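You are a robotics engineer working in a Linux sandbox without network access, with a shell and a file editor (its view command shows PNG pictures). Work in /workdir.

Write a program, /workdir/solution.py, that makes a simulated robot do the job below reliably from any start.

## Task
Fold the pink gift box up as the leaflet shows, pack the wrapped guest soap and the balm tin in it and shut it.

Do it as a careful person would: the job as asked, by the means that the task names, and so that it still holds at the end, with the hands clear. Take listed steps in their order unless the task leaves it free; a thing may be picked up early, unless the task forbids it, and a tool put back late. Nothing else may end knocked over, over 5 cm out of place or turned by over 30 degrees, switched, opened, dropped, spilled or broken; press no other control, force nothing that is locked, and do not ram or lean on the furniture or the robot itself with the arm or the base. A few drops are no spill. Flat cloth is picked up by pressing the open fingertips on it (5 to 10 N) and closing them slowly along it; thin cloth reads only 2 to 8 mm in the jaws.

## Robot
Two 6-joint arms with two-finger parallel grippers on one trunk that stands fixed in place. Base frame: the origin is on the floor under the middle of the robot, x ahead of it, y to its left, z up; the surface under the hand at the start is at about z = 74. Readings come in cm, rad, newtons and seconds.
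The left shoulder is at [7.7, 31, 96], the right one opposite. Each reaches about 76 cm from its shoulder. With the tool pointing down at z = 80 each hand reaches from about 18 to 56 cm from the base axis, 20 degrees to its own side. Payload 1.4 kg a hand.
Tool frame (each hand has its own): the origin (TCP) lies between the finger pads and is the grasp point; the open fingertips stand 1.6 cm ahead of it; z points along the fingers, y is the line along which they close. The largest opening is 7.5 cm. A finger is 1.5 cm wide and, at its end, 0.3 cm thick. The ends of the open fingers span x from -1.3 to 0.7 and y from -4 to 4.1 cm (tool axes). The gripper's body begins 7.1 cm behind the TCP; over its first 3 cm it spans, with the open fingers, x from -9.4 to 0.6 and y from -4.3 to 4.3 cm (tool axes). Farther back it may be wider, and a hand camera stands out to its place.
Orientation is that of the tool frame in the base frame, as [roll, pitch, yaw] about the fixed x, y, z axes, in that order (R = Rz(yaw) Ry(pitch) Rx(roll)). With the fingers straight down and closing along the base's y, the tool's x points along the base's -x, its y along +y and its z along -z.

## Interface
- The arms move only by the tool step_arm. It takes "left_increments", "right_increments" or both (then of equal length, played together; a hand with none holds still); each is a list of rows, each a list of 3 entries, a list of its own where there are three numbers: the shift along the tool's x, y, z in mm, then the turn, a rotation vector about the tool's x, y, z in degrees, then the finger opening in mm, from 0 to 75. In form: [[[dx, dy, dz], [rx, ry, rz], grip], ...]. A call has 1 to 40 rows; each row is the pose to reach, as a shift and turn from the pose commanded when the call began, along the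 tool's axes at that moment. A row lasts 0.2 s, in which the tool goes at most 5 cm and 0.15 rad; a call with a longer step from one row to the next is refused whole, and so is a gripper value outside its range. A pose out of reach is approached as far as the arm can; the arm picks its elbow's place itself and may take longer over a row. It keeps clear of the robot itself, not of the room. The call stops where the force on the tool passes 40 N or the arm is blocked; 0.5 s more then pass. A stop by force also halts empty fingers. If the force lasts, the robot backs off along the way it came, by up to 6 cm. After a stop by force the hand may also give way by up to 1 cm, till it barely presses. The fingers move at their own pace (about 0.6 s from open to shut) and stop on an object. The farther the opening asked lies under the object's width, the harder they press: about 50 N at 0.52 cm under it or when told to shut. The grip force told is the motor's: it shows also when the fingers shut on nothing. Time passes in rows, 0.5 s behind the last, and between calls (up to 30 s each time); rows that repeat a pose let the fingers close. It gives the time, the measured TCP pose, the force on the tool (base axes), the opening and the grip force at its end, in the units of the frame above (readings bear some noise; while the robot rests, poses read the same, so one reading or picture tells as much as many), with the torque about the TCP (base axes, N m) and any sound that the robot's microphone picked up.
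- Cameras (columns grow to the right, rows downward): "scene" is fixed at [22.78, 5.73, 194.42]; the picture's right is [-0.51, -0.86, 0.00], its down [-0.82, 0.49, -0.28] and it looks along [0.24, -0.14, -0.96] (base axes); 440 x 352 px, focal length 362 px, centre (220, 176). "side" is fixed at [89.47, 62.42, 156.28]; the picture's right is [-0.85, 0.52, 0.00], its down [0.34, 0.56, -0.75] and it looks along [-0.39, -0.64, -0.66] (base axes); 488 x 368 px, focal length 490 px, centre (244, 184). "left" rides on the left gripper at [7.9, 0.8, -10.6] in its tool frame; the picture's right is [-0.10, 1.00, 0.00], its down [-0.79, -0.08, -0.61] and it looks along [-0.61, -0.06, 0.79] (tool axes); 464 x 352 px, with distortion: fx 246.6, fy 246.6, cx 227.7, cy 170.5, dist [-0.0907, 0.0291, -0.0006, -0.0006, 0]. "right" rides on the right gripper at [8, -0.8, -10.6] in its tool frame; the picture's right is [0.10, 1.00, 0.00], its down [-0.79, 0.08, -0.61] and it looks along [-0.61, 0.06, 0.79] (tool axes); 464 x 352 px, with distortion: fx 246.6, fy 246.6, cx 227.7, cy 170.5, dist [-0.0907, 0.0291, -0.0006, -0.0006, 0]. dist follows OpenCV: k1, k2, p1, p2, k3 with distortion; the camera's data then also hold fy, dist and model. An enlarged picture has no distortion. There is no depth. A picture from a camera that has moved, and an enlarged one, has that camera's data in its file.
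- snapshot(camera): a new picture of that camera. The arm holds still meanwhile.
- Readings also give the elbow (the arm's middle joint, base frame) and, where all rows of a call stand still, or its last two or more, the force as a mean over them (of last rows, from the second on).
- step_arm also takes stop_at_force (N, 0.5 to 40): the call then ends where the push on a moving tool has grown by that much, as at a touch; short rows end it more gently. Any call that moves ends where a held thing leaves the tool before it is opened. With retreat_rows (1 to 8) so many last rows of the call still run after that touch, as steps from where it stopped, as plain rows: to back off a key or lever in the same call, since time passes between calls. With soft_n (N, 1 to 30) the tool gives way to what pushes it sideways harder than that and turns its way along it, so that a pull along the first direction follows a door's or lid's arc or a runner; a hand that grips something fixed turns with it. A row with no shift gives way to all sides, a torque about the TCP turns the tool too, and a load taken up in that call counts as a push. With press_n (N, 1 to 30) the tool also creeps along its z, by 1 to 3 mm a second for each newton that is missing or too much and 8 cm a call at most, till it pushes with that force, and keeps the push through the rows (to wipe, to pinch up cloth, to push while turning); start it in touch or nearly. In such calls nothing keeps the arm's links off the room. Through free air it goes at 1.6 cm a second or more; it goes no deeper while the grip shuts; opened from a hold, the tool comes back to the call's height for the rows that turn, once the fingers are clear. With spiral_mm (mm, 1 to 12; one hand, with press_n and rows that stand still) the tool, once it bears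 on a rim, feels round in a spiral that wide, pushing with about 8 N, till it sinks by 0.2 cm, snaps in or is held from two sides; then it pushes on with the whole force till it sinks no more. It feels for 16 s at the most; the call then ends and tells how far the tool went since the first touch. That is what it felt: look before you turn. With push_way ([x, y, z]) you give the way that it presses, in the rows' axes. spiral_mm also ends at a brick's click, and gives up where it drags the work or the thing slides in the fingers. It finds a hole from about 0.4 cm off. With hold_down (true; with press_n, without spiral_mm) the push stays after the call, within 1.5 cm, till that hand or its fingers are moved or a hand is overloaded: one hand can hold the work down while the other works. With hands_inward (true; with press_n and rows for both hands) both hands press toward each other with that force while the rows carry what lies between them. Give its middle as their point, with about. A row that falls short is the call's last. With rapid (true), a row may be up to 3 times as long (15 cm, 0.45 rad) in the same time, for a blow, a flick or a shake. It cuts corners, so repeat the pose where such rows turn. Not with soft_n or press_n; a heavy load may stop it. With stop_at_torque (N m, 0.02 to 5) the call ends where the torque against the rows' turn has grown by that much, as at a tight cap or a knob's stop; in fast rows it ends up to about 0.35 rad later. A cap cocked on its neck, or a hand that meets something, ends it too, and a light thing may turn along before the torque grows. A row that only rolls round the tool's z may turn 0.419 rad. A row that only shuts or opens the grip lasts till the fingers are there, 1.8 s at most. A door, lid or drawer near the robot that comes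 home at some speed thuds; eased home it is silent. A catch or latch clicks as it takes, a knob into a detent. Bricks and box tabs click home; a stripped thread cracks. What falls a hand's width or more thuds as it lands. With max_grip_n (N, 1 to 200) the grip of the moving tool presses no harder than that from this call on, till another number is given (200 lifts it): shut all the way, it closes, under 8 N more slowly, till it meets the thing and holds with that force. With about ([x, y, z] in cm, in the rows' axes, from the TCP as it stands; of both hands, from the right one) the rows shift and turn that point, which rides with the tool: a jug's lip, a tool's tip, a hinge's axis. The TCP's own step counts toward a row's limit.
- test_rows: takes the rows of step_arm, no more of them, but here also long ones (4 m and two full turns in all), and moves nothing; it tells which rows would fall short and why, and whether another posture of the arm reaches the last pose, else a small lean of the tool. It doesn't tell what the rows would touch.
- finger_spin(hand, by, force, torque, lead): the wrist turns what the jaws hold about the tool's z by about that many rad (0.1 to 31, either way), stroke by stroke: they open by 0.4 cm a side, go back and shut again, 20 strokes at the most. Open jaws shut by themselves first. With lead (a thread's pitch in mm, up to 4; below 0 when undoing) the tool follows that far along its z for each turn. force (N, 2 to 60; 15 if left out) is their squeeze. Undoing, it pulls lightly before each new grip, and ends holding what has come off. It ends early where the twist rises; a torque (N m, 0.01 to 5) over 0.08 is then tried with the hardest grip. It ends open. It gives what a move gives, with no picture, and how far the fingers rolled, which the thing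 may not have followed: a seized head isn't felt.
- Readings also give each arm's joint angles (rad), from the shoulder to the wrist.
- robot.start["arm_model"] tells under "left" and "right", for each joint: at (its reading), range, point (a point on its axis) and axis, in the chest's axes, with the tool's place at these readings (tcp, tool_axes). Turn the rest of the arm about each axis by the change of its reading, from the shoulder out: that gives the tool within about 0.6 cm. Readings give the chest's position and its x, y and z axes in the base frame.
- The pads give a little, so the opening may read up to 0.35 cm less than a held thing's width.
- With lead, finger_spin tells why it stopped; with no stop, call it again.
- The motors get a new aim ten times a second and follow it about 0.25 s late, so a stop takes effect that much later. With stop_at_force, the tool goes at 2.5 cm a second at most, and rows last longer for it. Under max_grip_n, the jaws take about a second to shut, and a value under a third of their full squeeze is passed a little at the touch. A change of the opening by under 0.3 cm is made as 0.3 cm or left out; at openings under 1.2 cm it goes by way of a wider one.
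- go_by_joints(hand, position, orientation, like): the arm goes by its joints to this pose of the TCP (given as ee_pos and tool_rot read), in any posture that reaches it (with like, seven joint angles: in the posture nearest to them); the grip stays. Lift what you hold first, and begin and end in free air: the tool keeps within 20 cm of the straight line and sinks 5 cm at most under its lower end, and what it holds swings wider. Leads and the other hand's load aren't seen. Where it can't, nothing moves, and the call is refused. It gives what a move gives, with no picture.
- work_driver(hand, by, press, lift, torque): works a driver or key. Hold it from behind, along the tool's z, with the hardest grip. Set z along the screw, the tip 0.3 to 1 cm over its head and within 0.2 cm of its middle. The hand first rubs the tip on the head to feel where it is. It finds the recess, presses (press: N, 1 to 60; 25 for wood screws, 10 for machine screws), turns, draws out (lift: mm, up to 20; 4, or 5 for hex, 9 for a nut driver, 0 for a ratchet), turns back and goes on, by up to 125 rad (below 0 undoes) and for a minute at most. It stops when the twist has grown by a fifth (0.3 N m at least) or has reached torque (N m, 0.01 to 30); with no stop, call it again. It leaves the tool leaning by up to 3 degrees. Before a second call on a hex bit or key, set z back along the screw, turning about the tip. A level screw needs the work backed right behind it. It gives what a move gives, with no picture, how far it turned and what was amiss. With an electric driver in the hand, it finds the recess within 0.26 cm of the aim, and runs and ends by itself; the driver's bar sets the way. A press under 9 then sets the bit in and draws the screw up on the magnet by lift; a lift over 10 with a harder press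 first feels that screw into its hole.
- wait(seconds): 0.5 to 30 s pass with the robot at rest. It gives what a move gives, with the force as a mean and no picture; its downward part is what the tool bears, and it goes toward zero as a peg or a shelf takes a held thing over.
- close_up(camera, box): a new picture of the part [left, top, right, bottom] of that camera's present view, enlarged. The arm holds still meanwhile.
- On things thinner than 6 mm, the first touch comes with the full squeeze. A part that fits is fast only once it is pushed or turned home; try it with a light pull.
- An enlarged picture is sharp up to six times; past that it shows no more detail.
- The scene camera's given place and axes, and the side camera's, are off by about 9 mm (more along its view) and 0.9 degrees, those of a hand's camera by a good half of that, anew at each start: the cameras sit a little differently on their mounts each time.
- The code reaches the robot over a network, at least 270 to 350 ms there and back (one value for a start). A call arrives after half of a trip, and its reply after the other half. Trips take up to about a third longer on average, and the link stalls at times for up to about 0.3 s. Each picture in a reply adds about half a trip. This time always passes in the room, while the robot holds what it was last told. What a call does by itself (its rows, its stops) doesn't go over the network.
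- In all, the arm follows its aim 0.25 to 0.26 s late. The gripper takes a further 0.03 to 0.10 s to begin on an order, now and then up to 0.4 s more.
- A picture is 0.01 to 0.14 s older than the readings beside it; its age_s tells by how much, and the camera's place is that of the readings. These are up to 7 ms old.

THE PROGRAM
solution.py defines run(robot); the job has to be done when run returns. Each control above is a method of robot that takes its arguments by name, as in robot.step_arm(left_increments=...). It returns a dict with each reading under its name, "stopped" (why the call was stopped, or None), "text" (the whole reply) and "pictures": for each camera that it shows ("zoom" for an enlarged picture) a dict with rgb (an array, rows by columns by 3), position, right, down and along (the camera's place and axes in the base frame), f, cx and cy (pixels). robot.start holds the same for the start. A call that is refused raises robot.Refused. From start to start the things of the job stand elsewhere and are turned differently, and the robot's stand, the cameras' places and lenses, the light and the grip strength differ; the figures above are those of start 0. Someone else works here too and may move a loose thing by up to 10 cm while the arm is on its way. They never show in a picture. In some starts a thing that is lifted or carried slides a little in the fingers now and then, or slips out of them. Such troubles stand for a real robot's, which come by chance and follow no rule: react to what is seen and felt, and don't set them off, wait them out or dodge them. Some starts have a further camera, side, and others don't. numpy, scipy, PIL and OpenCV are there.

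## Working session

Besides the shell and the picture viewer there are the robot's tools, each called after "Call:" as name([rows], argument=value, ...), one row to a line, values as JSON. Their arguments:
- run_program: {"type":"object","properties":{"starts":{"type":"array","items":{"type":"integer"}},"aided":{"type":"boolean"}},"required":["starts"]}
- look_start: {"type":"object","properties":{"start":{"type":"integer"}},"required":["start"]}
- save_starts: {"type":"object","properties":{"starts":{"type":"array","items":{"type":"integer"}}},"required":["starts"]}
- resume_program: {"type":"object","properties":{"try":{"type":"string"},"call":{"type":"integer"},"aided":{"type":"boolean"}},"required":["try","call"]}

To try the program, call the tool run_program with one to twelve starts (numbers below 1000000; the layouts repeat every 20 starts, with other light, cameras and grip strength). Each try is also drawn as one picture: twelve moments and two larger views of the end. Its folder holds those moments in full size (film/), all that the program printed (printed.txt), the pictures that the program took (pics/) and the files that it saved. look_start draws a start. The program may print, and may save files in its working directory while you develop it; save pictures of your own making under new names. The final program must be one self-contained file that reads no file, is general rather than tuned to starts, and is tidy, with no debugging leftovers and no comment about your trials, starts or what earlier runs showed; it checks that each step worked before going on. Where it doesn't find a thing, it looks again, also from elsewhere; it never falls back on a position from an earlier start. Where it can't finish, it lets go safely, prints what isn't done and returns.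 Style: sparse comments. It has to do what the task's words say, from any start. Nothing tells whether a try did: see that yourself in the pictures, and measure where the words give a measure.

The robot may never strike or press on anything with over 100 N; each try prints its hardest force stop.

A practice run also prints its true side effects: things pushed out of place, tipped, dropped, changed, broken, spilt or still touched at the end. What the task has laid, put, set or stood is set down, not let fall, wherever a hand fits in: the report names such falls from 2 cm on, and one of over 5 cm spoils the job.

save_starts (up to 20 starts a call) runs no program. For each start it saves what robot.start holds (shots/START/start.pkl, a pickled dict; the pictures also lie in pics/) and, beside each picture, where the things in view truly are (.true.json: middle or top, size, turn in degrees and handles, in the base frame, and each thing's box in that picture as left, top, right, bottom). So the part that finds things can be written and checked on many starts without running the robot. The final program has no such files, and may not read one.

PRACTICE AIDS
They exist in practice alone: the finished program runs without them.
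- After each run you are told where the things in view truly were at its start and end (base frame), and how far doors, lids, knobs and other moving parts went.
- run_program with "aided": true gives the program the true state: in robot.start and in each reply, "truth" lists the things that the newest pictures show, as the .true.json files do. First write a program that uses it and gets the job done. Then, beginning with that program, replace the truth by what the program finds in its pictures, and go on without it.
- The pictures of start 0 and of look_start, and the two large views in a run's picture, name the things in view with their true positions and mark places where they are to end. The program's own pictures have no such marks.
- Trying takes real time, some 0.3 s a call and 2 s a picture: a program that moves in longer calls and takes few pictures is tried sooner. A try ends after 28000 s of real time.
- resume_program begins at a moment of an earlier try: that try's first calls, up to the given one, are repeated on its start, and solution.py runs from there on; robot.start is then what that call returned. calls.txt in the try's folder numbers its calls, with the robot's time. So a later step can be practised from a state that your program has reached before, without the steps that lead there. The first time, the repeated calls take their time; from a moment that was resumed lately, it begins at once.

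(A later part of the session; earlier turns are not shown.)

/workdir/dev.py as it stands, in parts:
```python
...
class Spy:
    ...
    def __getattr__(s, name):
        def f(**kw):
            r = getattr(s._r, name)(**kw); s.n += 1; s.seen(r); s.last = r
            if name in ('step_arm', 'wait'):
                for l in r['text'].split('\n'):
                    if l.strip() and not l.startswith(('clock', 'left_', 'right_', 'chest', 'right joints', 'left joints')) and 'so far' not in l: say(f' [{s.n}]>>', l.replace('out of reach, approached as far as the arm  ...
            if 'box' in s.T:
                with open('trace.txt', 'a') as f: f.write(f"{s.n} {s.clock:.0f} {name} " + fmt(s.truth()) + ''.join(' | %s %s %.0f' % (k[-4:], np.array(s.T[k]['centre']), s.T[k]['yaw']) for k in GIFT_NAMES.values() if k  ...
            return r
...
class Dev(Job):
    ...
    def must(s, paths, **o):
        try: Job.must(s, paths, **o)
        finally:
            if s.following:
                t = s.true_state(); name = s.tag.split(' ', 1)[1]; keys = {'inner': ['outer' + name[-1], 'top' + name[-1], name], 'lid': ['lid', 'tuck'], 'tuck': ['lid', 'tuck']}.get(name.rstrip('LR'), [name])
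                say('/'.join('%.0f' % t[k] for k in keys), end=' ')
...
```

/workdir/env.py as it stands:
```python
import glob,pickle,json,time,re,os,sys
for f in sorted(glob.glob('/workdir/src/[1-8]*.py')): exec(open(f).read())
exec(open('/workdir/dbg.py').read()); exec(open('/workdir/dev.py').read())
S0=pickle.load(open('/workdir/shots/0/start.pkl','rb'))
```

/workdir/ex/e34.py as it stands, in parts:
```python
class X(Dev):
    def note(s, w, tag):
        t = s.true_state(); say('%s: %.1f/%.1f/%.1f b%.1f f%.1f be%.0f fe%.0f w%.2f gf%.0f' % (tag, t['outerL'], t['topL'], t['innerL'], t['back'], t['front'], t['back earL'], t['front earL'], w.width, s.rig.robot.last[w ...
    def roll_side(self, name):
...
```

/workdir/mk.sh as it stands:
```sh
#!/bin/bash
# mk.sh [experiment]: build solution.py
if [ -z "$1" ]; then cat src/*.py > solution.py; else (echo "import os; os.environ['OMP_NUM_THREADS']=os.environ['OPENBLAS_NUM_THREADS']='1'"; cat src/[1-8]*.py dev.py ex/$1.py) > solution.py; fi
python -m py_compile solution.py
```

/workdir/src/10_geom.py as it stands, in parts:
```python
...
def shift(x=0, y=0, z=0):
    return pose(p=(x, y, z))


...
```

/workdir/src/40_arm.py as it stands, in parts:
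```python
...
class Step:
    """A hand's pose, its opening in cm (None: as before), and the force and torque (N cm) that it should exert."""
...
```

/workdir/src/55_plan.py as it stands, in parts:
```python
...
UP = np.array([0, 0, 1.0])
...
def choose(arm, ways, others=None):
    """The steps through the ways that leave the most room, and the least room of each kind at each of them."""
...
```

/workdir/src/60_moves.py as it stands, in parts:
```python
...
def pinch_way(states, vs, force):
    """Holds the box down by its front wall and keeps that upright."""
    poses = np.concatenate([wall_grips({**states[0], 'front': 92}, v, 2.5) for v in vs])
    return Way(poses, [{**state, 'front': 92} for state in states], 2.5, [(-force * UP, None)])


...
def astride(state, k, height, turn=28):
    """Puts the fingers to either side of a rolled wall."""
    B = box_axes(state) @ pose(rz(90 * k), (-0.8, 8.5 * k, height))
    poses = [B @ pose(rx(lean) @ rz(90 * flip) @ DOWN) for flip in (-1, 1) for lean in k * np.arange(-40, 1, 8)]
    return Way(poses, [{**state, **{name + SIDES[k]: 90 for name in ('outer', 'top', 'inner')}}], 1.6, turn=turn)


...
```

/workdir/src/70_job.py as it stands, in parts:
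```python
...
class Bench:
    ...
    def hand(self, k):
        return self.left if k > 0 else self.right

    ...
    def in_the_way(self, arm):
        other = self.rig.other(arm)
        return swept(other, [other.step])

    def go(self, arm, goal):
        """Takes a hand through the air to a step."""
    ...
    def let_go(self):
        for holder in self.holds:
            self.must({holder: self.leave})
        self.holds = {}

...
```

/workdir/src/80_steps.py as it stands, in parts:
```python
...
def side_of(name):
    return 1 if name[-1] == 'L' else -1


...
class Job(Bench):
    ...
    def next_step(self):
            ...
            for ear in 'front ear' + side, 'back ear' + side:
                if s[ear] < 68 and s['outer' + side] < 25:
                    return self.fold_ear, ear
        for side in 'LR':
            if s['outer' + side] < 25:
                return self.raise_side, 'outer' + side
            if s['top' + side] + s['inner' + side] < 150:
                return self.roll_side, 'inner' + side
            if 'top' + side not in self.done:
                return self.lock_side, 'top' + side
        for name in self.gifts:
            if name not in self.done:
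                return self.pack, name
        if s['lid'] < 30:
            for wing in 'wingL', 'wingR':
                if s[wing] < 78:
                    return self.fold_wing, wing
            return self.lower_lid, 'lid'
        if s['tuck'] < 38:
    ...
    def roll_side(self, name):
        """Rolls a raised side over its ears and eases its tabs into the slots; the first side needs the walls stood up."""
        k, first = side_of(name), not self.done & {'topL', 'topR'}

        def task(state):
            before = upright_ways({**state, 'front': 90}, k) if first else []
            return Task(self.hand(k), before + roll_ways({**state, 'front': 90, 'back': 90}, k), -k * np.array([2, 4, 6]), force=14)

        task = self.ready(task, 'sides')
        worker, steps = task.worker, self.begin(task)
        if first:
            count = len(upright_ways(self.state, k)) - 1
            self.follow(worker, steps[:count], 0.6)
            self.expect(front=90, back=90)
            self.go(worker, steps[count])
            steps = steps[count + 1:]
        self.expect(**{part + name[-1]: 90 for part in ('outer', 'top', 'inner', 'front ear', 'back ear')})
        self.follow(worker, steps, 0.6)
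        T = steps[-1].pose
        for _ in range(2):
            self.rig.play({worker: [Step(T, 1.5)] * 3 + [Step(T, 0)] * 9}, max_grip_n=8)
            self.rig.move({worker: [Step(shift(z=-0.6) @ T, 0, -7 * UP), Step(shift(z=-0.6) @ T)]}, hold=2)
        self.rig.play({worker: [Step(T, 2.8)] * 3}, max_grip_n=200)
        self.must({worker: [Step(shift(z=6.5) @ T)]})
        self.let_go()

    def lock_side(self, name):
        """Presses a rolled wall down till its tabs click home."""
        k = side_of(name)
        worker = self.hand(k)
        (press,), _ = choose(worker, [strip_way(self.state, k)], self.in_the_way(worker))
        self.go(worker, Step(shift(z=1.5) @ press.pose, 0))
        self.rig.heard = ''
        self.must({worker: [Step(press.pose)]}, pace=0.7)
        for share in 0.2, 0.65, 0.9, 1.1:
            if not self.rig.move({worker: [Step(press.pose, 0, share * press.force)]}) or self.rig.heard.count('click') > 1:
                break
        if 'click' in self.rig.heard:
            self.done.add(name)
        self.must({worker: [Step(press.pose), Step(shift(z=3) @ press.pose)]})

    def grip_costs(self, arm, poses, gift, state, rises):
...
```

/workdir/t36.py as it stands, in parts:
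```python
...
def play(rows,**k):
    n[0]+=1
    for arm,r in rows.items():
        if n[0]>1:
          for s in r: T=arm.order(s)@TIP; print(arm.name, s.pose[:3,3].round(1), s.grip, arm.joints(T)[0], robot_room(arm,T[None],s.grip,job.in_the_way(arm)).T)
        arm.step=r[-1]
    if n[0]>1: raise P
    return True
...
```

Call:
resume_program(try="073_start0", call=296, aided=true)

```text
start 0: the program ran to its end; ended at 1192 s after 250 calls; force stops 0; side effects: none; picture: runs/079_start0/film.png
truly, at the start (base frame, cm): pink gift box middle [34.4, -16.0, 74.1], turned -79.0 degrees; wrapped guest soap middle [47.0, 21.3, 75.4], turned -112.0 degrees; pink gift box inside top [34.8, -15.9, 74.3], turned -79.0 degrees; balm tin middle [43.5, 12.5, 75.3], turned -112.0 degrees; pink gift box back wall middle [43.3, -14.3, 74.1], turned to -0.0 degrees (shut 90.0, open 0.0); pink gift box front wall middle [25.5, -17.7, 74.1], turned to 0.0 degrees (shut 90.0, open 0.0); pink gift box right outer wall middle [36.7, -28.0, 74.1], turned to -0.0 degrees (shut 90.0, open 0.0); pink gift box right back ear middle [45.2, -25.1, 74.1], turned to 0.0 degrees (shut 90.0, open 0.0); pink gift box left outer wall middle [32.1, -3.9, 74.1], turned to -0.0 degrees (shut 90.0, open 0.0); pink gift box left back ear middle [41.1, -3.5, 74.1], turned to 0.0 degrees (shut 90.0, open 0.0); pink gift box right front ear middle [27.7, -28.5, 74.1], turned to -0.0 degrees (shut 90.0, open 0.0); pink gift box right wall top middle [37.4, -31.7, 74.1], turned to 0.0 degrees (shut 90.0, open 0.0); pink gift box left front ear middle [23.6, -6.8, 74.1], turned to -0.0 degrees (shut 90.0, open 0.0); pink gift box lid middle [52.0, -12.6, 74.1], turned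 to -0.0 degrees (shut 90.0, open 0.0); pink gift box left wall top middle [31.4, -0.3, 74.1], turned to 0.0 degrees (shut 90.0, open 0.0); pink gift box right inner wall middle [38.1, -35.3, 74.1], turned to 0.0 degrees (shut 90.0, open 0.0)
truly, at the end (base frame, cm): pink gift box middle [37.6, -26.6, 74.1], turned -90.0 degrees; wrapped guest soap middle [47.0, 21.3, 75.4], turned -112.0 degrees; pink gift box inside top [38.0, -26.6, 74.3], turned -90.0 degrees; balm tin middle [43.5, 12.5, 75.3], turned -112.0 degrees; pink gift box tuck flap middle [44.2, -26.6, 94.9], turned to 0.9 degrees (shut 90.0, open 0.0); pink gift box right lid wing middle [43.9, -36.8, 86.4], turned to 0.1 degrees (shut 90.0, open 0.0); pink gift box lid middle [43.9, -26.6, 86.4], turned to 1.1 degrees (shut 90.0, open 0.0); pink gift box right front ear middle [34.1, -35.2, 77.6], turned to 88.4 degrees (shut 90.0, open 0.0); pink gift box left inner wall middle [37.5, -16.7, 81.2], turned to 72.2 degrees (shut 90.0, open 0.0); pink gift box left lid wing middle [43.8, -16.4, 86.4], turned to 1.0 degrees (shut 90.0, open 0.0); pink gift box front wall middle [31.6, -26.7, 77.5], turned to 84.7 degrees (shut 90.0, open 0.0); pink gift box left wall top middle [37.5, -13.6, 79.8], turned to 37.4 degrees (shut 90.0, open 0.0); pink gift box left front ear middle [34.1, -17.9, 77.6], turned to 84.9 degrees (shut 90.0, open 0.0); pink gift box right back ear middle [40.9, -35.3, 77.6], turned to 85.7 degrees (shut 90.0, open 0.0); pink gift box right outer wall middle [37.6, -38.9, 74.2], turned to 0.3 degrees (shut 90.0, open 0.0); pink gift box left outer wall middle [37.5, -15.7, 76.8], turned to 51.5 degrees (shut 90.0, open 0.0)
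truly, parts that move: pink gift box back wall turns from 90 (shut) to 0 (open) degrees: -0 at the start, -0 to 150.6 on the way, 86.3 at the end; pink gift box front wall turns from 90 (shut) to 0 (open) degrees: 0 at the start, 0 to 143.5 on the way, 84.7 at the end; pink gift box right outer wall turns from 90 (shut) to 0 (open) degrees: -0 at the start, -0 to 0.5 on the way, 0.3 at the end; pink gift box right back ear turns from 90 (shut) to 0 (open) degrees: 0 at the start, -38.2 to 172 on the way, 85.7 at the end; pink gift box left outer wall turns from 90 (shut) to 0 (open) degrees: -0 at the start, -0 to 90.9 on the way, 51.5 at the end; pink gift box left back ear turns from 90 (shut) to 0 (open) degrees: 0 at the start, -38.2 to 172 on the way, 89.6 at the end; pink gift box right front ear turns from 90 (shut) to 0 (open) degrees: -0 at the start, -15.3 to 170.5 on the way, 88.4 at the end; pink gift box right wall top turns from 90 (shut) to 0 (open) degrees: 0 at the start, -0.1 to 0.5 on the way, 0.2 at the end
FAILED roll side (innerL) did not work roll_side innerL t=1190 n=546 cpu=24 {('roll_side', 'innerL'): 4}
```

```bash
cd /workdir && cat > lg.sh <<'E'
#!/bin/sh
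# lg.sh RUN : compact log
for d in runs/$1*; do echo "== $d"; sed 's/room \(\[[^]]*\]\) \(\[[^]]*\]\)/r\1\2/; s/  */ /g' $d/log.txt | awk '{ if ($0 ~ /^ =>/ || $0 ~ /^ err/) printf "%s\n", $0; else printf "%s", substr($0,1,'${2:-230}') }'; echo; done
E
chmod +x lg.sh; ./lg.sh 079
```

```text
== runs/079_start0
resumed /workdir/runs/073_start0/ck_0296.key# fold_ear back earL r[1.5 3. 1.3 0.7][1.8 3.7 1.8 1.6] -5 18 31 49 73 98 115 135 156 172 149 122 110 93  => back=71 beL=91 [n325 t714]
# fold_ear front earR r[1.4 1.4 2. 0.8][1. 1.6 1.7 0.9] 5 27 49 79 103 124 146 170 138 117 103 89  => front=68 feR=89 [n350 t772]
# fold_ear back earR r[0.8 3.7 2. 0.7][0.8 2.5 1.4 1.2] -7 6 33 43 72 100 120 137 153 172 151 129 115 95  => back=64 beR=90 y=-20.6 [n377 t830]
# raise_side outerL carry [ 36. -27. 0.]  => front=85 x=36.4 y=-27.0 yaw=0.6 [n391 t869]
r[1.2 2.9 1.6 0.6][3.1 2.6 1.2 1.1] 0 0 0 0 1 2 2 1 1 1 1 1 1 1 2 3 6 16 36 59 79 91 73 45 45  => back=68 oL=45 tL=3 beR=86 [n429 t943]
# roll_side innerL r[0.4 0.6 2. 0.3][0.4 3.4 0.4 1.1] 45/3/1 44/3/1 44/3/1 44/3/1 44/3/1 44/3/1 44/3/1 44/3/1 69/3/1 90/9/6 90/36/12 90/65/18 90/69/24 90/68/24 90/66/67 90/67/81 90/66/96 90/66/105  => back=88 oL=50 tL=37 iL=69 [n470 t1028]
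# roll_side innerL r[0.5 0.6 2. 0.7][0.5 3.4 0.5 1. ] 50/37/69 50/37/69 50/37/69 50/37/70 50/37/69 50/37/69 50/37/69 52/38/71 78/38/70 88/40/85 89/49/95 90/52/103 90/55/109 90/58/114  => oL=52 iL=72 [n506 t1105]
# roll_side innerL r[0.5 0.7 2. 0.7][0.5 3.4 0.5 1. ] 51/37/72 51/37/72 51/37/72 51/37/72 51/37/72 51/37/72 51/37/72 54/38/74 82/37/72 86/40/88 87/46/99 89/52/106 90/53/111 90/56/115  => [n546 t1190]
# roll_side innerL 
```

```bash
cd /workdir && awk '$1>=434 && $1<=468' runs/079_start0/trace.txt | sed 's/back earR=[0-9]* //; s/front earR=[0-9]* //; s/| soap.*| left/|/; s/| right.*//; s/step_arm //; s/tuck=1//; s/back earL/be/; s/front earL/fe/; s/x=[0-9.]* y=[-0-9.]* //' | cut -c1-150
```

```text
434 956 yaw=1.9 back=68 front=84 outerL=45 be=90 fe=85 topL=3 innerL=1  | w0.00 g36 [ 49.2 -14.2  84.5] 
435 958 yaw=1.9 back=68 front=84 outerL=45 be=90 fe=85 topL=3 innerL=1  | w0.00 g36 [ 49.3 -14.3  85.4] 
436 963 yaw=1.4 back=68 front=92 outerL=45 be=90 fe=85 topL=3 innerL=1  | w0.00 g37 [ 49.3 -14.4  85.4] 
437 964 yaw=1.4 back=71 front=92 outerL=45 be=90 fe=85 topL=3 innerL=1  | w0.00 g36 [ 48.3 -14.7  86.6] 
438 966 yaw=1.5 back=79 front=92 outerL=44 be=90 fe=85 topL=3 innerL=1  | w0.00 g36 [ 46.4 -14.4  86.8] 
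439 968 yaw=1.4 back=79 front=92 outerL=44 be=90 fe=85 topL=3 innerL=1  | w0.00 g36 [ 44.2 -14.4  87. ] 
440 969 yaw=1.5 back=79 front=92 outerL=44 be=90 fe=85 lid=6 topL=3 innerL=1 wingL=6  | w0.00 g36 [ 42.6 -14.4  87. ] 
441 971 yaw=1.7 back=79 front=92 outerL=44 be=90 fe=85 lid=2 topL=3 innerL=1 wingL=2  | w0.00 g36 [ 43.3 -14.5  87.7] 
442 972 yaw=1.5 back=79 front=92 outerL=44 be=90 fe=85 lid=2 topL=3 innerL=1 wingL=2  | w0.00 g36 [ 44.3 -14.9  87.8] 
443 974 yaw=1.5 back=89 front=92 outerL=44 be=90 fe=85 lid=2 topL=3 innerL=1 wingL=2  | w0.00 g36 [ 45.5 -14.7  87.2] 
444 977 yaw=1.6 back=89 front=92 outerL=44 be=90 fe=88 lid=2 topL=3 innerL=1 wingL=2  | w0.99 g0 [36.  -0.8 88.4] 
445 979 yaw=1.5 back=89 front=92 outerL=44 be=90 fe=88 lid=2 topL=3 innerL=1 wingL=2  | w0.99 g0 [36.1 -6.8 81.3] 
446 981 yaw=1.5 back=89 front=92 outerL=44 be=90 fe=88 lid=2 topL=3 innerL=1 wingL=2  | w0.99 g0 [36.1 -6.8 81.1] 
447 982 yaw=1.5 back=89 front=92 outerL=44 be=90 fe=88 lid=2 topL=3 innerL=1 wingL=2  | w0.99 g0 [35.9 -8.1 81.7] 
448 984 yaw=1.5 back=89 front=92 outerL=69 be=90 fe=89 lid=2 topL=3 innerL=1 wingL=2  | w3.78 g0 [ 36.4 -11.2  83.6] 
449 987 yaw=1.5 back=89 front=92 outerL=90 be=90 fe=90 lid=2 topL=9 innerL=6 wingL=2  | w6.48 g0 [ 35.7 -15.4  82.6] 
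450 989 yaw=0.9 back=89 front=92 outerL=90 be=90 fe=90 lid=1 topL=36 innerL=12 wingL=1  | w5.46 g0 [ 35.7 -17.   81.9] 
451 990 yaw=0.9 back=89 front=92 outerL=90 be=90 fe=90 lid=1 topL=65 innerL=18 wingL=1  | w5.76 g1 [ 35.5 -17.6  80.9] 
452 992 yaw=0.9 back=89 front=92 outerL=90 be=90 fe=90 lid=1 topL=69 innerL=24 wingL=1  | w5.76 g0 [ 35.8 -18.7  81.4] 
453 993 yaw=0.9 back=89 front=92 outerL=90 be=90 fe=90 lid=1 topL=68 innerL=24 wingL=1  | w4.95 g2 [ 35.6 -19.4  82. ] 
454 994 back=88 front=91 outerL=90 be=90 fe=90 lid=1 topL=66 innerL=67 wingL=1  | w4.05 g0 [ 35.5 -19.2  79.8] 
455 996 back=88 front=91 outerL=90 be=90 fe=90 lid=1 topL=67 innerL=81 wingL=1  | w3.15 g2 [ 35.5 -18.9  79.3] 
456 998 back=88 front=91 outerL=90 be=90 fe=90 lid=1 topL=66 innerL=96 wingL=1  | w2.22 g1 [ 35.6 -18.4  78.7] 
457 999 back=88 front=91 outerL=90 be=90 fe=90 lid=1 topL=66 innerL=105 wingL=1  | w1.59 g0 [ 35.8 -18.   78.5] 
458 1003 back=88 front=91 outerL=90 be=90 fe=90 lid=1 topL=66 innerL=114 wingL=1  | w0.90 g10 [ 35.7 -17.8  78.4] 
459 1006 back=88 front=91 outerL=90 be=90 fe=90 lid=1 topL=66 innerL=114 wingL=1  | w0.90 g10 [ 35.7 -17.8  78.4] 
460 1010 yaw=0.7 back=88 front=91 outerL=90 be=90 fe=90 lid=1 topL=64 innerL=116 wingL=1  | w0.87 g28 [ 35.6 -17.8  78.4] 
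461 1012 yaw=0.8 back=88 front=91 outerL=90 be=90 fe=90 lid=1 topL=63 innerL=116 wingL=1  | w0.87 g27 [ 35.6 -17.8  78.4] 
462 1013 yaw=0.8 back=88 front=91 outerL=89 be=90 fe=90 lid=1 topL=58 innerL=106 wingL=1  | w2.76 g0 [ 35.6 -18.   78.6] 
463 1015 yaw=1.0 back=88 front=92 outerL=53 be=90 fe=88 lid=1 topL=38 innerL=70 wingL=1  | w2.76 g0 [ 35.4 -17.6  84.3] 
464 1019 yaw=1.2 back=88 front=85 outerL=53 be=90 fe=85 lid=1 topL=38 innerL=70 wingL=1  | w2.76 g0 [ 35.4 -17.7  84.4] 
465 1023 yaw=1.1 back=88 front=85 outerL=53 be=90 fe=85 lid=1 topL=38 innerL=69 wingL=1  | w7.50 g0 [ 31.7  -3.7 106.5] 
466 1025 yaw=1.1 back=88 front=85 outerL=53 be=90 fe=85 lid=1 topL=38 innerL=69 wingL=1  | w7.50 g0 [ 31.9  -3.4 106.6] 
467 1028 yaw=1.2 back=88 front=85 outerL=50 be=90 fe=85 lid=1 topL=37 innerL=69 wingL=1  | w7.50 g0 [ 31.9  -3.4 106.6] 
468 1028 close_up yaw=1.2 back=88 front=85 outerL=50 be=90 fe=85 lid=1 topL=37 innerL=69 wingL=1  | w0.00 g0 [0] 
```

```bash
cd /workdir && sed -i "s/'front': 92}/'front': 89.3}/g" src/60_moves.py src/70_job.py && grep -n "89.3" src/60_moves.py src/70_job.py | cut -c1-160; ./mk.sh go
```

```text
src/60_moves.py:154:    poses = np.concatenate([wall_grips({**states[0], 'front': 89.3}, v, 2.5) for v in vs])
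src/60_moves.py:155:    return Way(poses, [{**state, 'front': 89.3} for state in states], 2.5, [(-force * UP, None)])
src/70_job.py:224:            T = on_panel(self.state, 'front', 0, 0) @ inv(on_panel({**self.state, 'front': 89.3}, 'front', 0, 0)) @ hold.pose
```

Call:
resume_program(try="079_start0", call=429, aided=true)

```text
start 0: the program ran to its end; ended at 1288 s after 164 calls; force stops 0; side effects: none; picture: runs/080_start0/film.png
truly, at the start (base frame, cm): pink gift box middle [34.4, -16.0, 74.1], turned -79.0 degrees; wrapped guest soap middle [47.0, 21.3, 75.4], turned -112.0 degrees; pink gift box inside top [34.8, -15.9, 74.3], turned -79.0 degrees; balm tin middle [43.5, 12.5, 75.3], turned -112.0 degrees; pink gift box back wall middle [43.3, -14.3, 74.1], turned to -0.0 degrees (shut 90.0, open 0.0); pink gift box front wall middle [25.5, -17.7, 74.1], turned to 0.0 degrees (shut 90.0, open 0.0); pink gift box right outer wall middle [36.7, -28.0, 74.1], turned to -0.0 degrees (shut 90.0, open 0.0); pink gift box right back ear middle [45.2, -25.1, 74.1], turned to 0.0 degrees (shut 90.0, open 0.0); pink gift box left outer wall middle [32.1, -3.9, 74.1], turned to -0.0 degrees (shut 90.0, open 0.0); pink gift box left back ear middle [41.1, -3.5, 74.1], turned to 0.0 degrees (shut 90.0, open 0.0); pink gift box right front ear middle [27.7, -28.5, 74.1], turned to -0.0 degrees (shut 90.0, open 0.0); pink gift box right wall top middle [37.4, -31.7, 74.1], turned to 0.0 degrees (shut 90.0, open 0.0); pink gift box left front ear middle [23.6, -6.8, 74.1], turned to -0.0 degrees (shut 90.0, open 0.0); pink gift box lid middle [52.0, -12.6, 74.1], turned to -0.0 degrees (shut 90.0, open 0.0); pink gift box left wall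 top middle [31.4, -0.3, 74.1], turned to 0.0 degrees (shut 90.0, open 0.0); pink gift box right inner wall middle [38.1, -35.3, 74.1], turned to 0.0 degrees (shut 90.0, open 0.0)
truly, at the end (base frame, cm): pink gift box middle [37.6, -26.7, 74.1], turned -90.0 degrees; wrapped guest soap middle [47.0, 21.3, 75.4], turned -112.0 degrees; pink gift box inside top [38.0, -26.7, 74.3], turned -90.0 degrees; balm tin middle [43.5, 12.5, 75.3], turned -112.0 degrees; pink gift box tuck flap middle [44.2, -26.7, 94.9], turned to 0.8 degrees (shut 90.0, open 0.0); pink gift box right lid wing middle [43.8, -37.0, 86.4], turned to 0.1 degrees (shut 90.0, open 0.0); pink gift box lid middle [43.9, -26.7, 86.4], turned to 0.9 degrees (shut 90.0, open 0.0); pink gift box right front ear middle [34.4, -35.2, 77.5], turned to 88.3 degrees (shut 90.0, open 0.0); pink gift box left wall top middle [37.7, -18.1, 81.1], turned to 72.9 degrees (shut 90.0, open 0.0); pink gift box left lid wing middle [43.9, -16.5, 86.4], turned to 0.7 degrees (shut 90.0, open 0.0); pink gift box front wall middle [31.9, -26.6, 77.5], turned to 88.6 degrees (shut 90.0, open 0.0); pink gift box right back ear middle [40.9, -35.4, 77.5], turned to 85.6 degrees (shut 90.0, open 0.0); pink gift box left front ear middle [34.5, -18.2, 77.5], turned to 89.5 degrees (shut 90.0, open 0.0); pink gift box left inner wall middle [37.7, -18.9, 77.8], turned to 100.3 degrees (shut 90.0, open 0.0); pink gift box left outer wall middle [37.7, -17.8, 77.6], turned to 89.4 degrees (shut 90.0, open 0.0); pink gift box right outer wall middle [37.6, -38.9, 74.2], turned to 0.4 degrees (shut 90.0, open 0.0)
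truly, parts that move: pink gift box back wall turns from 90 (shut) to 0 (open) degrees: -0 at the start, -0 to 89.2 on the way, 86.9 at the end; pink gift box front wall turns from 90 (shut) to 0 (open) degrees: 0 at the start, 0 to 92.4 on the way, 88.6 at the end; pink gift box right outer wall turns from 90 (shut) to 0 (open) degrees: -0 at the start, -0 to 0.7 on the way, 0.4 at the end; pink gift box right back ear turns from 90 (shut) to 0 (open) degrees: 0 at the start, -16.5 to 172 on the way, 85.6 at the end; pink gift box left outer wall turns from 90 (shut) to 0 (open) degrees: -0 at the start, -0 to 90.9 on the way, 89.4 at the end; pink gift box left back ear turns from 90 (shut) to 0 (open) degrees: 0 at the start, -16.5 to 172 on the way, 89.5 at the end; pink gift box right front ear turns from 90 (shut) to 0 (open) degrees: -0 at the start, -2.6 to 170.5 on the way, 88.3 at the end; pink gift box right wall top turns from 90 (shut) to 0 (open) degrees: 0 at the start, 0 to 0.3 on the way, 0.2 at the end
FAILED lock side (topL) did not work lock_side topL t=1286 n=593 cpu=6 {('roll_side', 'innerL'): 3, ('lock_side', 'topL'): 4}
```

```bash
cd /workdir && ./lg.sh 080 300
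```

```text
== runs/080_start0
resumed /workdir/runs/079_start0/ck_0429.key# roll_side innerL r[0.4 0.6 2. 0.3][0.4 3. 0.4 1.3] 45/3/1 44/3/1 44/3/1 44/3/1 44/3/1 44/3/1 44/3/1 44/3/1 69/3/1 90/9/6 90/36/12 90/72/12 90/99/10 90/100/21 90/100/38 90/99/50 90/98/62 90/81/86  => back=88 oL=51 tL=58 iL=52 [n470 t1026]
# roll_side innerL r[0.5 0.6 2. 0.7][0.4 3.1 0.5 1.2] 51/58/52 51/58/52 51/58/52 50/58/52 50/58/52 50/58/52 50/58/52 51/59/52 82/58/52 90/66/58 88/77/68 90/83/73 90/86/79 90/72/99  => back=86 iL=59 [n508 t1104]
# roll_side innerL r[0.4 0.7 2. 0.7][0.4 3. 0.5 1.2] 51/56/59 51/56/59 50/56/59 50/56/59 50/56/59 50/56/59 50/56/59 52/58/60 84/56/59 89/63/68 87/71/74 88/75/79 89/80/84 [532]>> stopped in row 2 (left hand): the held thing left the tool 89/73/100  => front=89 feL=90 oL=90 tL=70 iL=105 [n547 t1188]
# lock_side topL  => [n563 t1222]
# lock_side topL  => iL=102 [n578 t1254]
# lock_side topL  => iL=100 [n593 t1286]
# lock_side topL 
```

```bash
cd /workdir && cat > tq.sh <<'E'
#!/bin/sh
# tq.sh RUN a b side(L/R) hand(left/right)
python3 - "$@" <<'P'
import sys,re,glob
d=glob.glob('/workdir/runs/'+sys.argv[1]+'*')[0]; a,b=int(sys.argv[2]),int(sys.argv[3]); keys=sys.argv[4].split(','); hand=sys.argv[5]
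for l in open(d+'/trace.txt'):
    n=int(l.split()[0])
    if a<=n<=b:
        head=l.split('|')[0].replace('back ear','be').replace('front ear','fe'); v=dict(re.findall(r'(\w+)=(\S+)',head))
        h=[p for p in l.split('|') if p.strip().startswith(hand)][0].strip()[len(hand):]
        print(n,' '.join(f'{k[:2]}{v.get(k,0)}' for k in keys),re.sub(' +',' ',h))
P
E
chmod +x tq.sh; ./tq.sh 080 455 465 back,front,outerL,topL,innerL left; ./tq.sh 080 493 503 back,front,outerL,topL,innerL left; ./tq.sh 080 531 560 y,back,front,outerL,topL,innerL left
```

```text
455 ba89 fr90 ou90 to99 in50  w3.21 g1 [ 35.1 -18.9 78.8]
456 ba89 fr90 ou90 to98 in62  w2.25 g10 [ 35.2 -18.4 78.8]
457 ba89 fr89 ou90 to81 in86  w1.71 g15 [ 35.3 -18.1 78.9]
458 ba89 fr90 ou90 to80 in87  w1.71 g11 [ 35.3 -18.1 78.9]
459 ba88 fr90 ou90 to80 in88  w1.68 g9 [ 35.3 -18.1 79. ]
460 ba88 fr90 ou90 to80 in88  w1.68 g8 [ 35.4 -18.1 78.9]
461 ba88 fr90 ou89 to80 in89  w1.68 g8 [ 35.3 -18. 78.8]
462 ba88 fr90 ou88 to79 in78  w2.79 g1 [ 35.4 -18.3 79. ]
463 ba88 fr90 ou55 to58 in52  w2.76 g0 [ 35.2 -17.7 83.8]
464 ba88 fr85 ou54 to58 in52  w2.76 g0 [ 35.2 -17.7 83.8]
465 ba88 fr85 ou54 to58 in52  w7.47 g0 [ 31.8 -3.7 106.4]
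493 ba86 fr90 ou90 to72 in99  w1.50 g11 [ 35.6 -18.1 78.2]
494 ba86 fr90 ou90 to72 in100  w1.50 g10 [ 35.6 -18.1 78.2]
495 ba86 fr90 ou90 to72 in101  w1.41 g6 [ 35.6 -18. 78.2]
496 ba86 fr90 ou90 to72 in101  w1.41 g6 [ 35.6 -18. 78.2]
497 ba86 fr90 ou90 to72 in102  w1.41 g7 [ 35.6 -18. 78.1]
498 ba86 fr90 ou89 to73 in92  w2.82 g1 [ 35.6 -18.1 78.2]
499 ba86 fr90 ou52 to56 in59  w2.82 g0 [ 35.4 -17.9 83.6]
500 ba86 fr85 ou51 to56 in59  w2.82 g0 [ 35.4 -17.9 83.7]
501 ba86 fr85 ou51 to56 in59  w7.47 g0 [ 21.9 -13.4 103.6]
502 ba86 fr85 ou51 to56 in59  w7.47 g0 [ 21.9 -13.2 103.9]
503 ba86 fr85 ou51 to56 in59  w7.47 g0 [ 21.9 -13.3 104.3]
531 y-26.8 ba87 fr89 ou89 to80 in84  w2.37 g1 [ 35.6 -18.7 78.1]
532 y-26.8 ba87 fr89 ou90 to73 in99  w1.50 g7 [ 35.8 -18.3 78.2]
533 y-26.8 ba87 fr89 ou89 to73 in100  w1.47 g5 [ 35.8 -18.2 78.2]
534 y-26.8 ba87 fr89 ou89 to73 in100  w1.47 g5 [ 35.8 -18.2 78.2]
535 y-26.8 ba87 fr89 ou90 to71 in103  w1.35 g6 [ 35.8 -18.1 78.2]
536 y-26.8 ba87 fr89 ou90 to70 in105  w1.23 g8 [ 35.7 -18.1 78.2]
537 y-26.8 ba87 fr89 ou90 to70 in105  w1.23 g7 [ 35.7 -18.1 78.2]
538 y-26.8 ba87 fr89 ou90 to70 in105  w2.82 g0 [ 35.7 -18.1 78.2]
539 y-26.8 ba87 fr89 ou90 to70 in105  w2.82 g0 [ 35.7 -17.9 84.2]
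540 y-26.7 ba87 fr89 ou90 to70 in105  w2.82 g0 [ 35.7 -17.9 84.2]
541 y-26.7 ba87 fr89 ou90 to70 in105  w7.50 g0 [ 22.4 -13.6 104. ]
542 y-26.7 ba87 fr89 ou90 to70 in105  w7.50 g0 [ 22.4 -13.5 104.2]
543 y-26.7 ba87 fr89 ou90 to70 in105  w7.50 g0 [ 22.4 -13.5 104.2]
544 y-26.7 ba87 fr89 ou90 to70 in105  w7.50 g0 [ 22.4 -13.5 104.2]
545 y-26.7 ba87 fr89 ou90 to70 in105  w0.00 g0 [0]
546 y-26.7 ba87 fr89 ou90 to70 in105  w0.00 g0 [0]
547 y-26.7 ba87 fr89 ou90 to70 in105  w0.00 g0 [0]
548 y-26.7 ba87 fr89 ou90 to70 in105  w0.00 g38 [ 32.8 -13.4 90.7]
549 y-26.7 ba87 fr89 ou90 to70 in105  w0.00 g38 [ 36.7 -18. 84.7]
550 y-26.7 ba87 fr89 ou90 to70 in105  w0.00 g38 [ 36.6 -17.8 84.4]
551 y-26.7 ba87 fr89 ou90 to70 in105  w0.00 g37 [ 36.8 -17.8 83. ]
552 y-26.7 ba87 fr89 ou90 to71 in105  w0.00 g38 [ 36.8 -17.7 82.9]
553 y-26.7 ba87 fr89 ou90 to71 in104  w0.00 g38 [ 36.5 -17.6 82.6]
554 y-26.7 ba87 fr89 ou90 to71 in104  w0.00 g38 [ 36.5 -17.6 82.6]
555 y-26.7 ba87 fr89 ou90 to71 in104  w0.00 g38 [ 36.5 -17.6 82.6]
556 y-26.7 ba87 fr89 ou90 to71 in104  w0.00 g38 [ 36.8 -17.6 85.5]
557 y-26.7 ba87 fr89 ou90 to71 in104  w0.00 g38 [ 36.8 -17.6 85.5]
558 y-26.7 ba87 fr89 ou90 to71 in104  w7.50 g0 [ 22.7 -13.6 103.8]
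559 y-26.7 ba87 fr89 ou90 to71 in104  w7.50 g0 [ 22.6 -13.6 104. ]
560 y-26.7 ba87 fr89 ou90 to71 in104  w7.50 g0 [ 22.5 -13.6 104.2]
```

```bash
cd /workdir && python - <<'E'
p='src/80_steps.py'; s=open(p).read()
a=s.index('        T = steps[-1].pose\n        for _ in range(2):'); b=s.index('    def lock_side')
s=s[:a]+'''        self.squeeze(worker, steps[-1].pose, name)
        self.let_go()

    def squeeze(self, arm, T, name):
        """Pinches a rolled wall shut and eases off, so that its tabs drop into the slots."""
        self.rig.heard = ''
        for _ in range(2):
            self.rig.play({arm: [Step(T, 0)] * 6}, max_grip_n=200)
            self.rig.play({arm: [Step(T, 0, -3 * UP)] * 5}, max_grip_n=10)
            self.rig.play({arm: [Step(T, 0, -5 * UP)] * 5}, max_grip_n=4)
        self.rig.play({arm: [Step(T, 2.8)] * 3}, max_grip_n=200)
        self.must({arm: [Step(shift(z=6.5) @ T)]})
        self.done |= {name, 'top' + name[-1]} if 'click' in self.rig.heard else {name}

    def pinch_side(self, name):
        worker = self.hand(side_of(name))
        (pinch,), _ = choose(worker, [astride(self.state, side_of(name), 3.0)], self.in_the_way(worker))
        self.go(worker, Step(shift(z=6) @ pinch.pose, 2.8))
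        self.must({worker: [Step(pinch.pose)]}, pace=1.0)
        self.squeeze(worker, pinch.pose, name)

'''+s[b:]
s=s.replace('''            if 'top' + side not in self.done:
                return self.lock_side, 'top' + side
''','''            if 'top' + side not in self.done:
                return (self.lock_side, 'top' + side) if 'inner' + side in self.done else (self.pinch_side, 'inner' + side)
''')
s=s.replace('''        if 'click' in self.rig.heard:
            self.done.add(name)
''','''        if 'click' in self.rig.heard:
            self.done.add(name)
        self.done.discard('inner' + name[-1])
''')
open(p,'w').write(s)
E
./mk.sh go; python mock.py 080_start0/ck_0547.pkl 2500 | head -3| cut -c1-200
```

```text
DONE None t=230 n=822 cpu=29 {('roll_side', 'innerL'): 3}
# pinch_side innerL 
  =>  [n563 t13]
```

Call:
resume_program(try="079_start0", call=429, aided=true)

```text
start 0: the program ran to its end; ended at 1644 s after 330 calls; force stops 0; side effects: none; picture: runs/081_start0/film.png
truly, at the start (base frame, cm): pink gift box middle [34.4, -16.0, 74.1], turned -79.0 degrees; wrapped guest soap middle [47.0, 21.3, 75.4], turned -112.0 degrees; pink gift box inside top [34.8, -15.9, 74.3], turned -79.0 degrees; balm tin middle [43.5, 12.5, 75.3], turned -112.0 degrees; pink gift box back wall middle [43.3, -14.3, 74.1], turned to -0.0 degrees (shut 90.0, open 0.0); pink gift box front wall middle [25.5, -17.7, 74.1], turned to 0.0 degrees (shut 90.0, open 0.0); pink gift box right outer wall middle [36.7, -28.0, 74.1], turned to -0.0 degrees (shut 90.0, open 0.0); pink gift box right back ear middle [45.2, -25.1, 74.1], turned to 0.0 degrees (shut 90.0, open 0.0); pink gift box left outer wall middle [32.1, -3.9, 74.1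], turned to -0.0 degrees (shut 90.0, open 0.0); pink gift box left back ear middle [41.1, -3.5, 74.1], turned to 0.0 degrees (shut 90.0, open 0.0); pink gift box right front ear middle [27.7, -28.5, 74.1], turned to -0.0 degrees (shut 90.0, open 0.0); pink gift box right wall top middle [37.4, -31.7, 74.1], turned to 0.0 degrees (shut 90.0, open 0.0); pink gift box left front ear middle [23.6, -6.8, 74.1], turned to -0.0 degrees (shut 90.0, open 0.0); pink gift box lid middle [52.0, -12.6, 74.1], turned to -0.0 degrees (shut 90.0, open 0.0); pink gift box left wall top middle [31.4, -0.3, 74.1], turned to 0.0 degrees (shut 90.0, open 0.0); pink gift box right inner wall middle [38.1, -35.3, 74.1], turned to 0.0 degrees (shut 90.0, open 0.0)
truly, at the end (base frame, cm): pink gift box middle [40.5, -14.6, 74.1], turned -88.0 degrees; wrapped guest soap middle [40.6, -11.5, 75.3], turned -177.0 degrees; pink gift box inside top [40.9, -14.6, 74.3], turned -88.0 degrees; balm tin middle [41.2, -18.5, 75.2], turned -137.0 degrees; pink gift box right wall top middle [40.8, -23.1, 81.0], turned to 81.4 degrees (shut 90.0, open 0.0); pink gift box right front ear middle [37.7, -23.2, 77.4], turned to 89.5 degrees (shut 90.0, open 0.0); pink gift box right outer wall middle [40.9, -23.4, 77.6], turned to 89.7 degrees (shut 90.0, open 0.0); pink gift box right inner wall middle [40.8, -22.7, 77.7], turned to 97.9 degrees (shut 90.0, open 0.0); pink gift box right lid wing middle [41.0, -22.3, 78.2], turned to 90.4 degrees (shut 90.0, open 0.0); pink gift box right back ear middle [43.9, -23.0, 77.4], turned to 89.5 degrees (shut 90.0, open 0.0); pink gift box lid middle [40.6, -14.6, 80.7], turned to 91.5 degrees (shut 90.0, open 0.0); pink gift box front wall middle [34.8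, -14.8, 77.5], turned to 89.4 degrees (shut 90.0, open 0.0); pink gift box tuck flap middle [35.2, -14.8, 77.4], turned to 88.1 degrees (shut 90.0, open 0.0); pink gift box back wall middle [46.1, -14.4, 77.6], turned to 90.9 degrees (shut 90.0, open 0.0); bamboo tray middle [45.4, 17.4, 74.6], turned -112.0 degrees; pink gift box left wall top middle [40.2, -6.1, 81.0], turned to 81.1 degrees (shut 90.0, open 0.0)
truly, parts that move: pink gift box back wall turns from 90 (shut) to 0 (open) degrees: -0 at the start, -0 to 91.1 on the way, 90.9 at the end; pink gift box front wall turns from 90 (shut) to 0 (open) degrees: 0 at the start, 0 to 91.8 on the way, 89.4 at the end; pink gift box right outer wall turns from 90 (shut) to 0 (open) degrees: -0 at the start, -0 to 90.4 on the way, 89.7 at the end; pink gift box right back ear turns from 90 (shut) to 0 (open) degrees: 0 at the start, 0 to 90.1 on the way, 89.5 at the end; pink gift box left outer wall turns from 90 (shut) to 0 (open) degrees: -0 at the start, -0 to 90.4 on the way, 89.7 at the end; pink gift box left back ear turns from 90 (shut) to 0 (open) degrees: 0 at the start, 0 to 90.5 on the way, 89.5 at the end; pink gift box right front ear turns from 90 (shut) to 0 (open) degrees: -0 at the start, -0 to 90 on the way, 89.5 at the end; pink gift box right wall top turns from 90 (shut) to 0 (open) degrees: 0 at the start, 0 to 99.5 on the way, 81.4 at the end
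DONE None t=1644 n=759 cpu=23 {}
```

```bash
cd /workdir && ./lg.sh 081 300; ./tq.sh 081 457 466 back,front,outerL,topL,innerL left
```

```text
== runs/081_start0
resumed /workdir/runs/079_start0/ck_0429.key# roll_side innerL r[0.4 0.6 2. 0.3][0.4 3. 0.4 1.3] 45/3/1 44/3/1 44/3/1 44/3/1 44/3/1 44/3/1 44/3/1 44/3/1 69/3/1 90/9/6 90/38/12 90/73/12 90/99/10 90/100/20 90/100/37 90/99/49 90/99/61 90/82/85  => front=89 back=86 feL=90 oL=90 tL=80 iL=100 x=36.8 [n472 t1027]
# lock_side topL [476]>> heard: click, click  => back=88 [n483 t1049]
# raise_side outerR carry [ 40. -15. 0.]  => x=39.9 y=-15.8 [n498 t1087]
r[0.6 3.4 2. 0.6][0.6 1.6 0.6 0.6] 0 0 0 0 1 2 3 1 1 1 1 1 1 1 3 4 6 21 40 61 80 90 72 45 45  => beR=90 oR=45 tR=8 [n536 t1159]
# roll_side innerR r[1.7 1.8 2. 0.9][1.2 3.8 1.2 0.5] 45/8/1 69/8/1 90/14/6 90/42/12 90/70/10 90/96/9 90/99/22 90/99/38 90/100/53 90/98/63 90/81/87 [557]>> heard: click, click  => oR=90 tR=80 iR=99 [n570 t1233]
# pack tin gift [43.4 11.7 74.4] gift [43.4 11.7 74.4] => [n596 t1289]
# pack soap gift [47. 20.4 74.4] gift [47. 20.4 74.4] => y=-15.3 [n620 t1342]
# fold_wing wingL r[1.2 4.1 1.3 1.3][1.5 3.6 1.6 1. ] 2 28 44 59 102 120 138 158 172 145 125 111 96  => lid=-2 wL=91 [n645 t1405]
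# fold_wing wingR r[1.2 2.7 2. 1.1][0.7 3.6 1.7 0.9] 5 19 40 68 102 123 136 156 172 151 129 116 98  => wR=91 [n671 t1466]
# lower_lid lid r[1.2 1.5 2. 1.1][1.2 5. 1.5 1.4] 1/1 14/4 29/4 44/4 57/4 73/4 84/4 68/3 49/2 45/2  => back=91 lid=45 [n695 t1524]
# crease_tuck tuck r[1.8 2.4 2. 1.2][1.2 5. 1.2 2.8] 45/2 58/2 72/2 84/3 90/12 89/32 88/49 77/83 67/89 56/92 48/97 46/82 48/54 48/52  => back=89 lid=48 tuck=52 [n725 t1578]
# tuck_in tuck r[1.9 1.7 2. 2.1][1.1 5.5 1.3 2.7] 48/52 58/60 60/74 60/94 59/114 60/119 68/112 74/102 77/100 91/88 92/88 92/88 92/88 92/88  => lid=92 tuck=88 [n755 t1632]

457 ba88 fr89 ou90 to82 in85  w1.74 g15 [ 35.4 -18.1 79. ]
458 ba88 fr89 ou90 to73 in98  w1.38 g46 [ 35.4 -18. 79. ]
459 ba88 fr89 ou90 to70 in104  w1.20 g9 [ 35.4 -17.8 79. ]
460 ba88 fr89 ou90 to71 in104  w1.23 g5 [ 35.4 -17.8 78.9]
461 ba86 fr88 ou90 to70 in110  w0.84 g50 [ 35.4 -17.7 79. ]
462 ba86 fr88 ou90 to70 in110  w0.90 g13 [ 35.4 -17.6 78.9]
463 ba86 fr89 ou90 to80 in101  w0.93 g7 [ 35.4 -17.6 78.8]
464 ba86 fr89 ou90 to80 in100  w2.85 g0 [ 35.4 -17.7 78.4]
465 ba86 fr89 ou90 to80 in100  w2.85 g0 [ 35.5 -17.6 84.1]
466 ba86 fr89 ou90 to80 in100  w2.85 g0 [ 35.5 -17.7 84.3]
```

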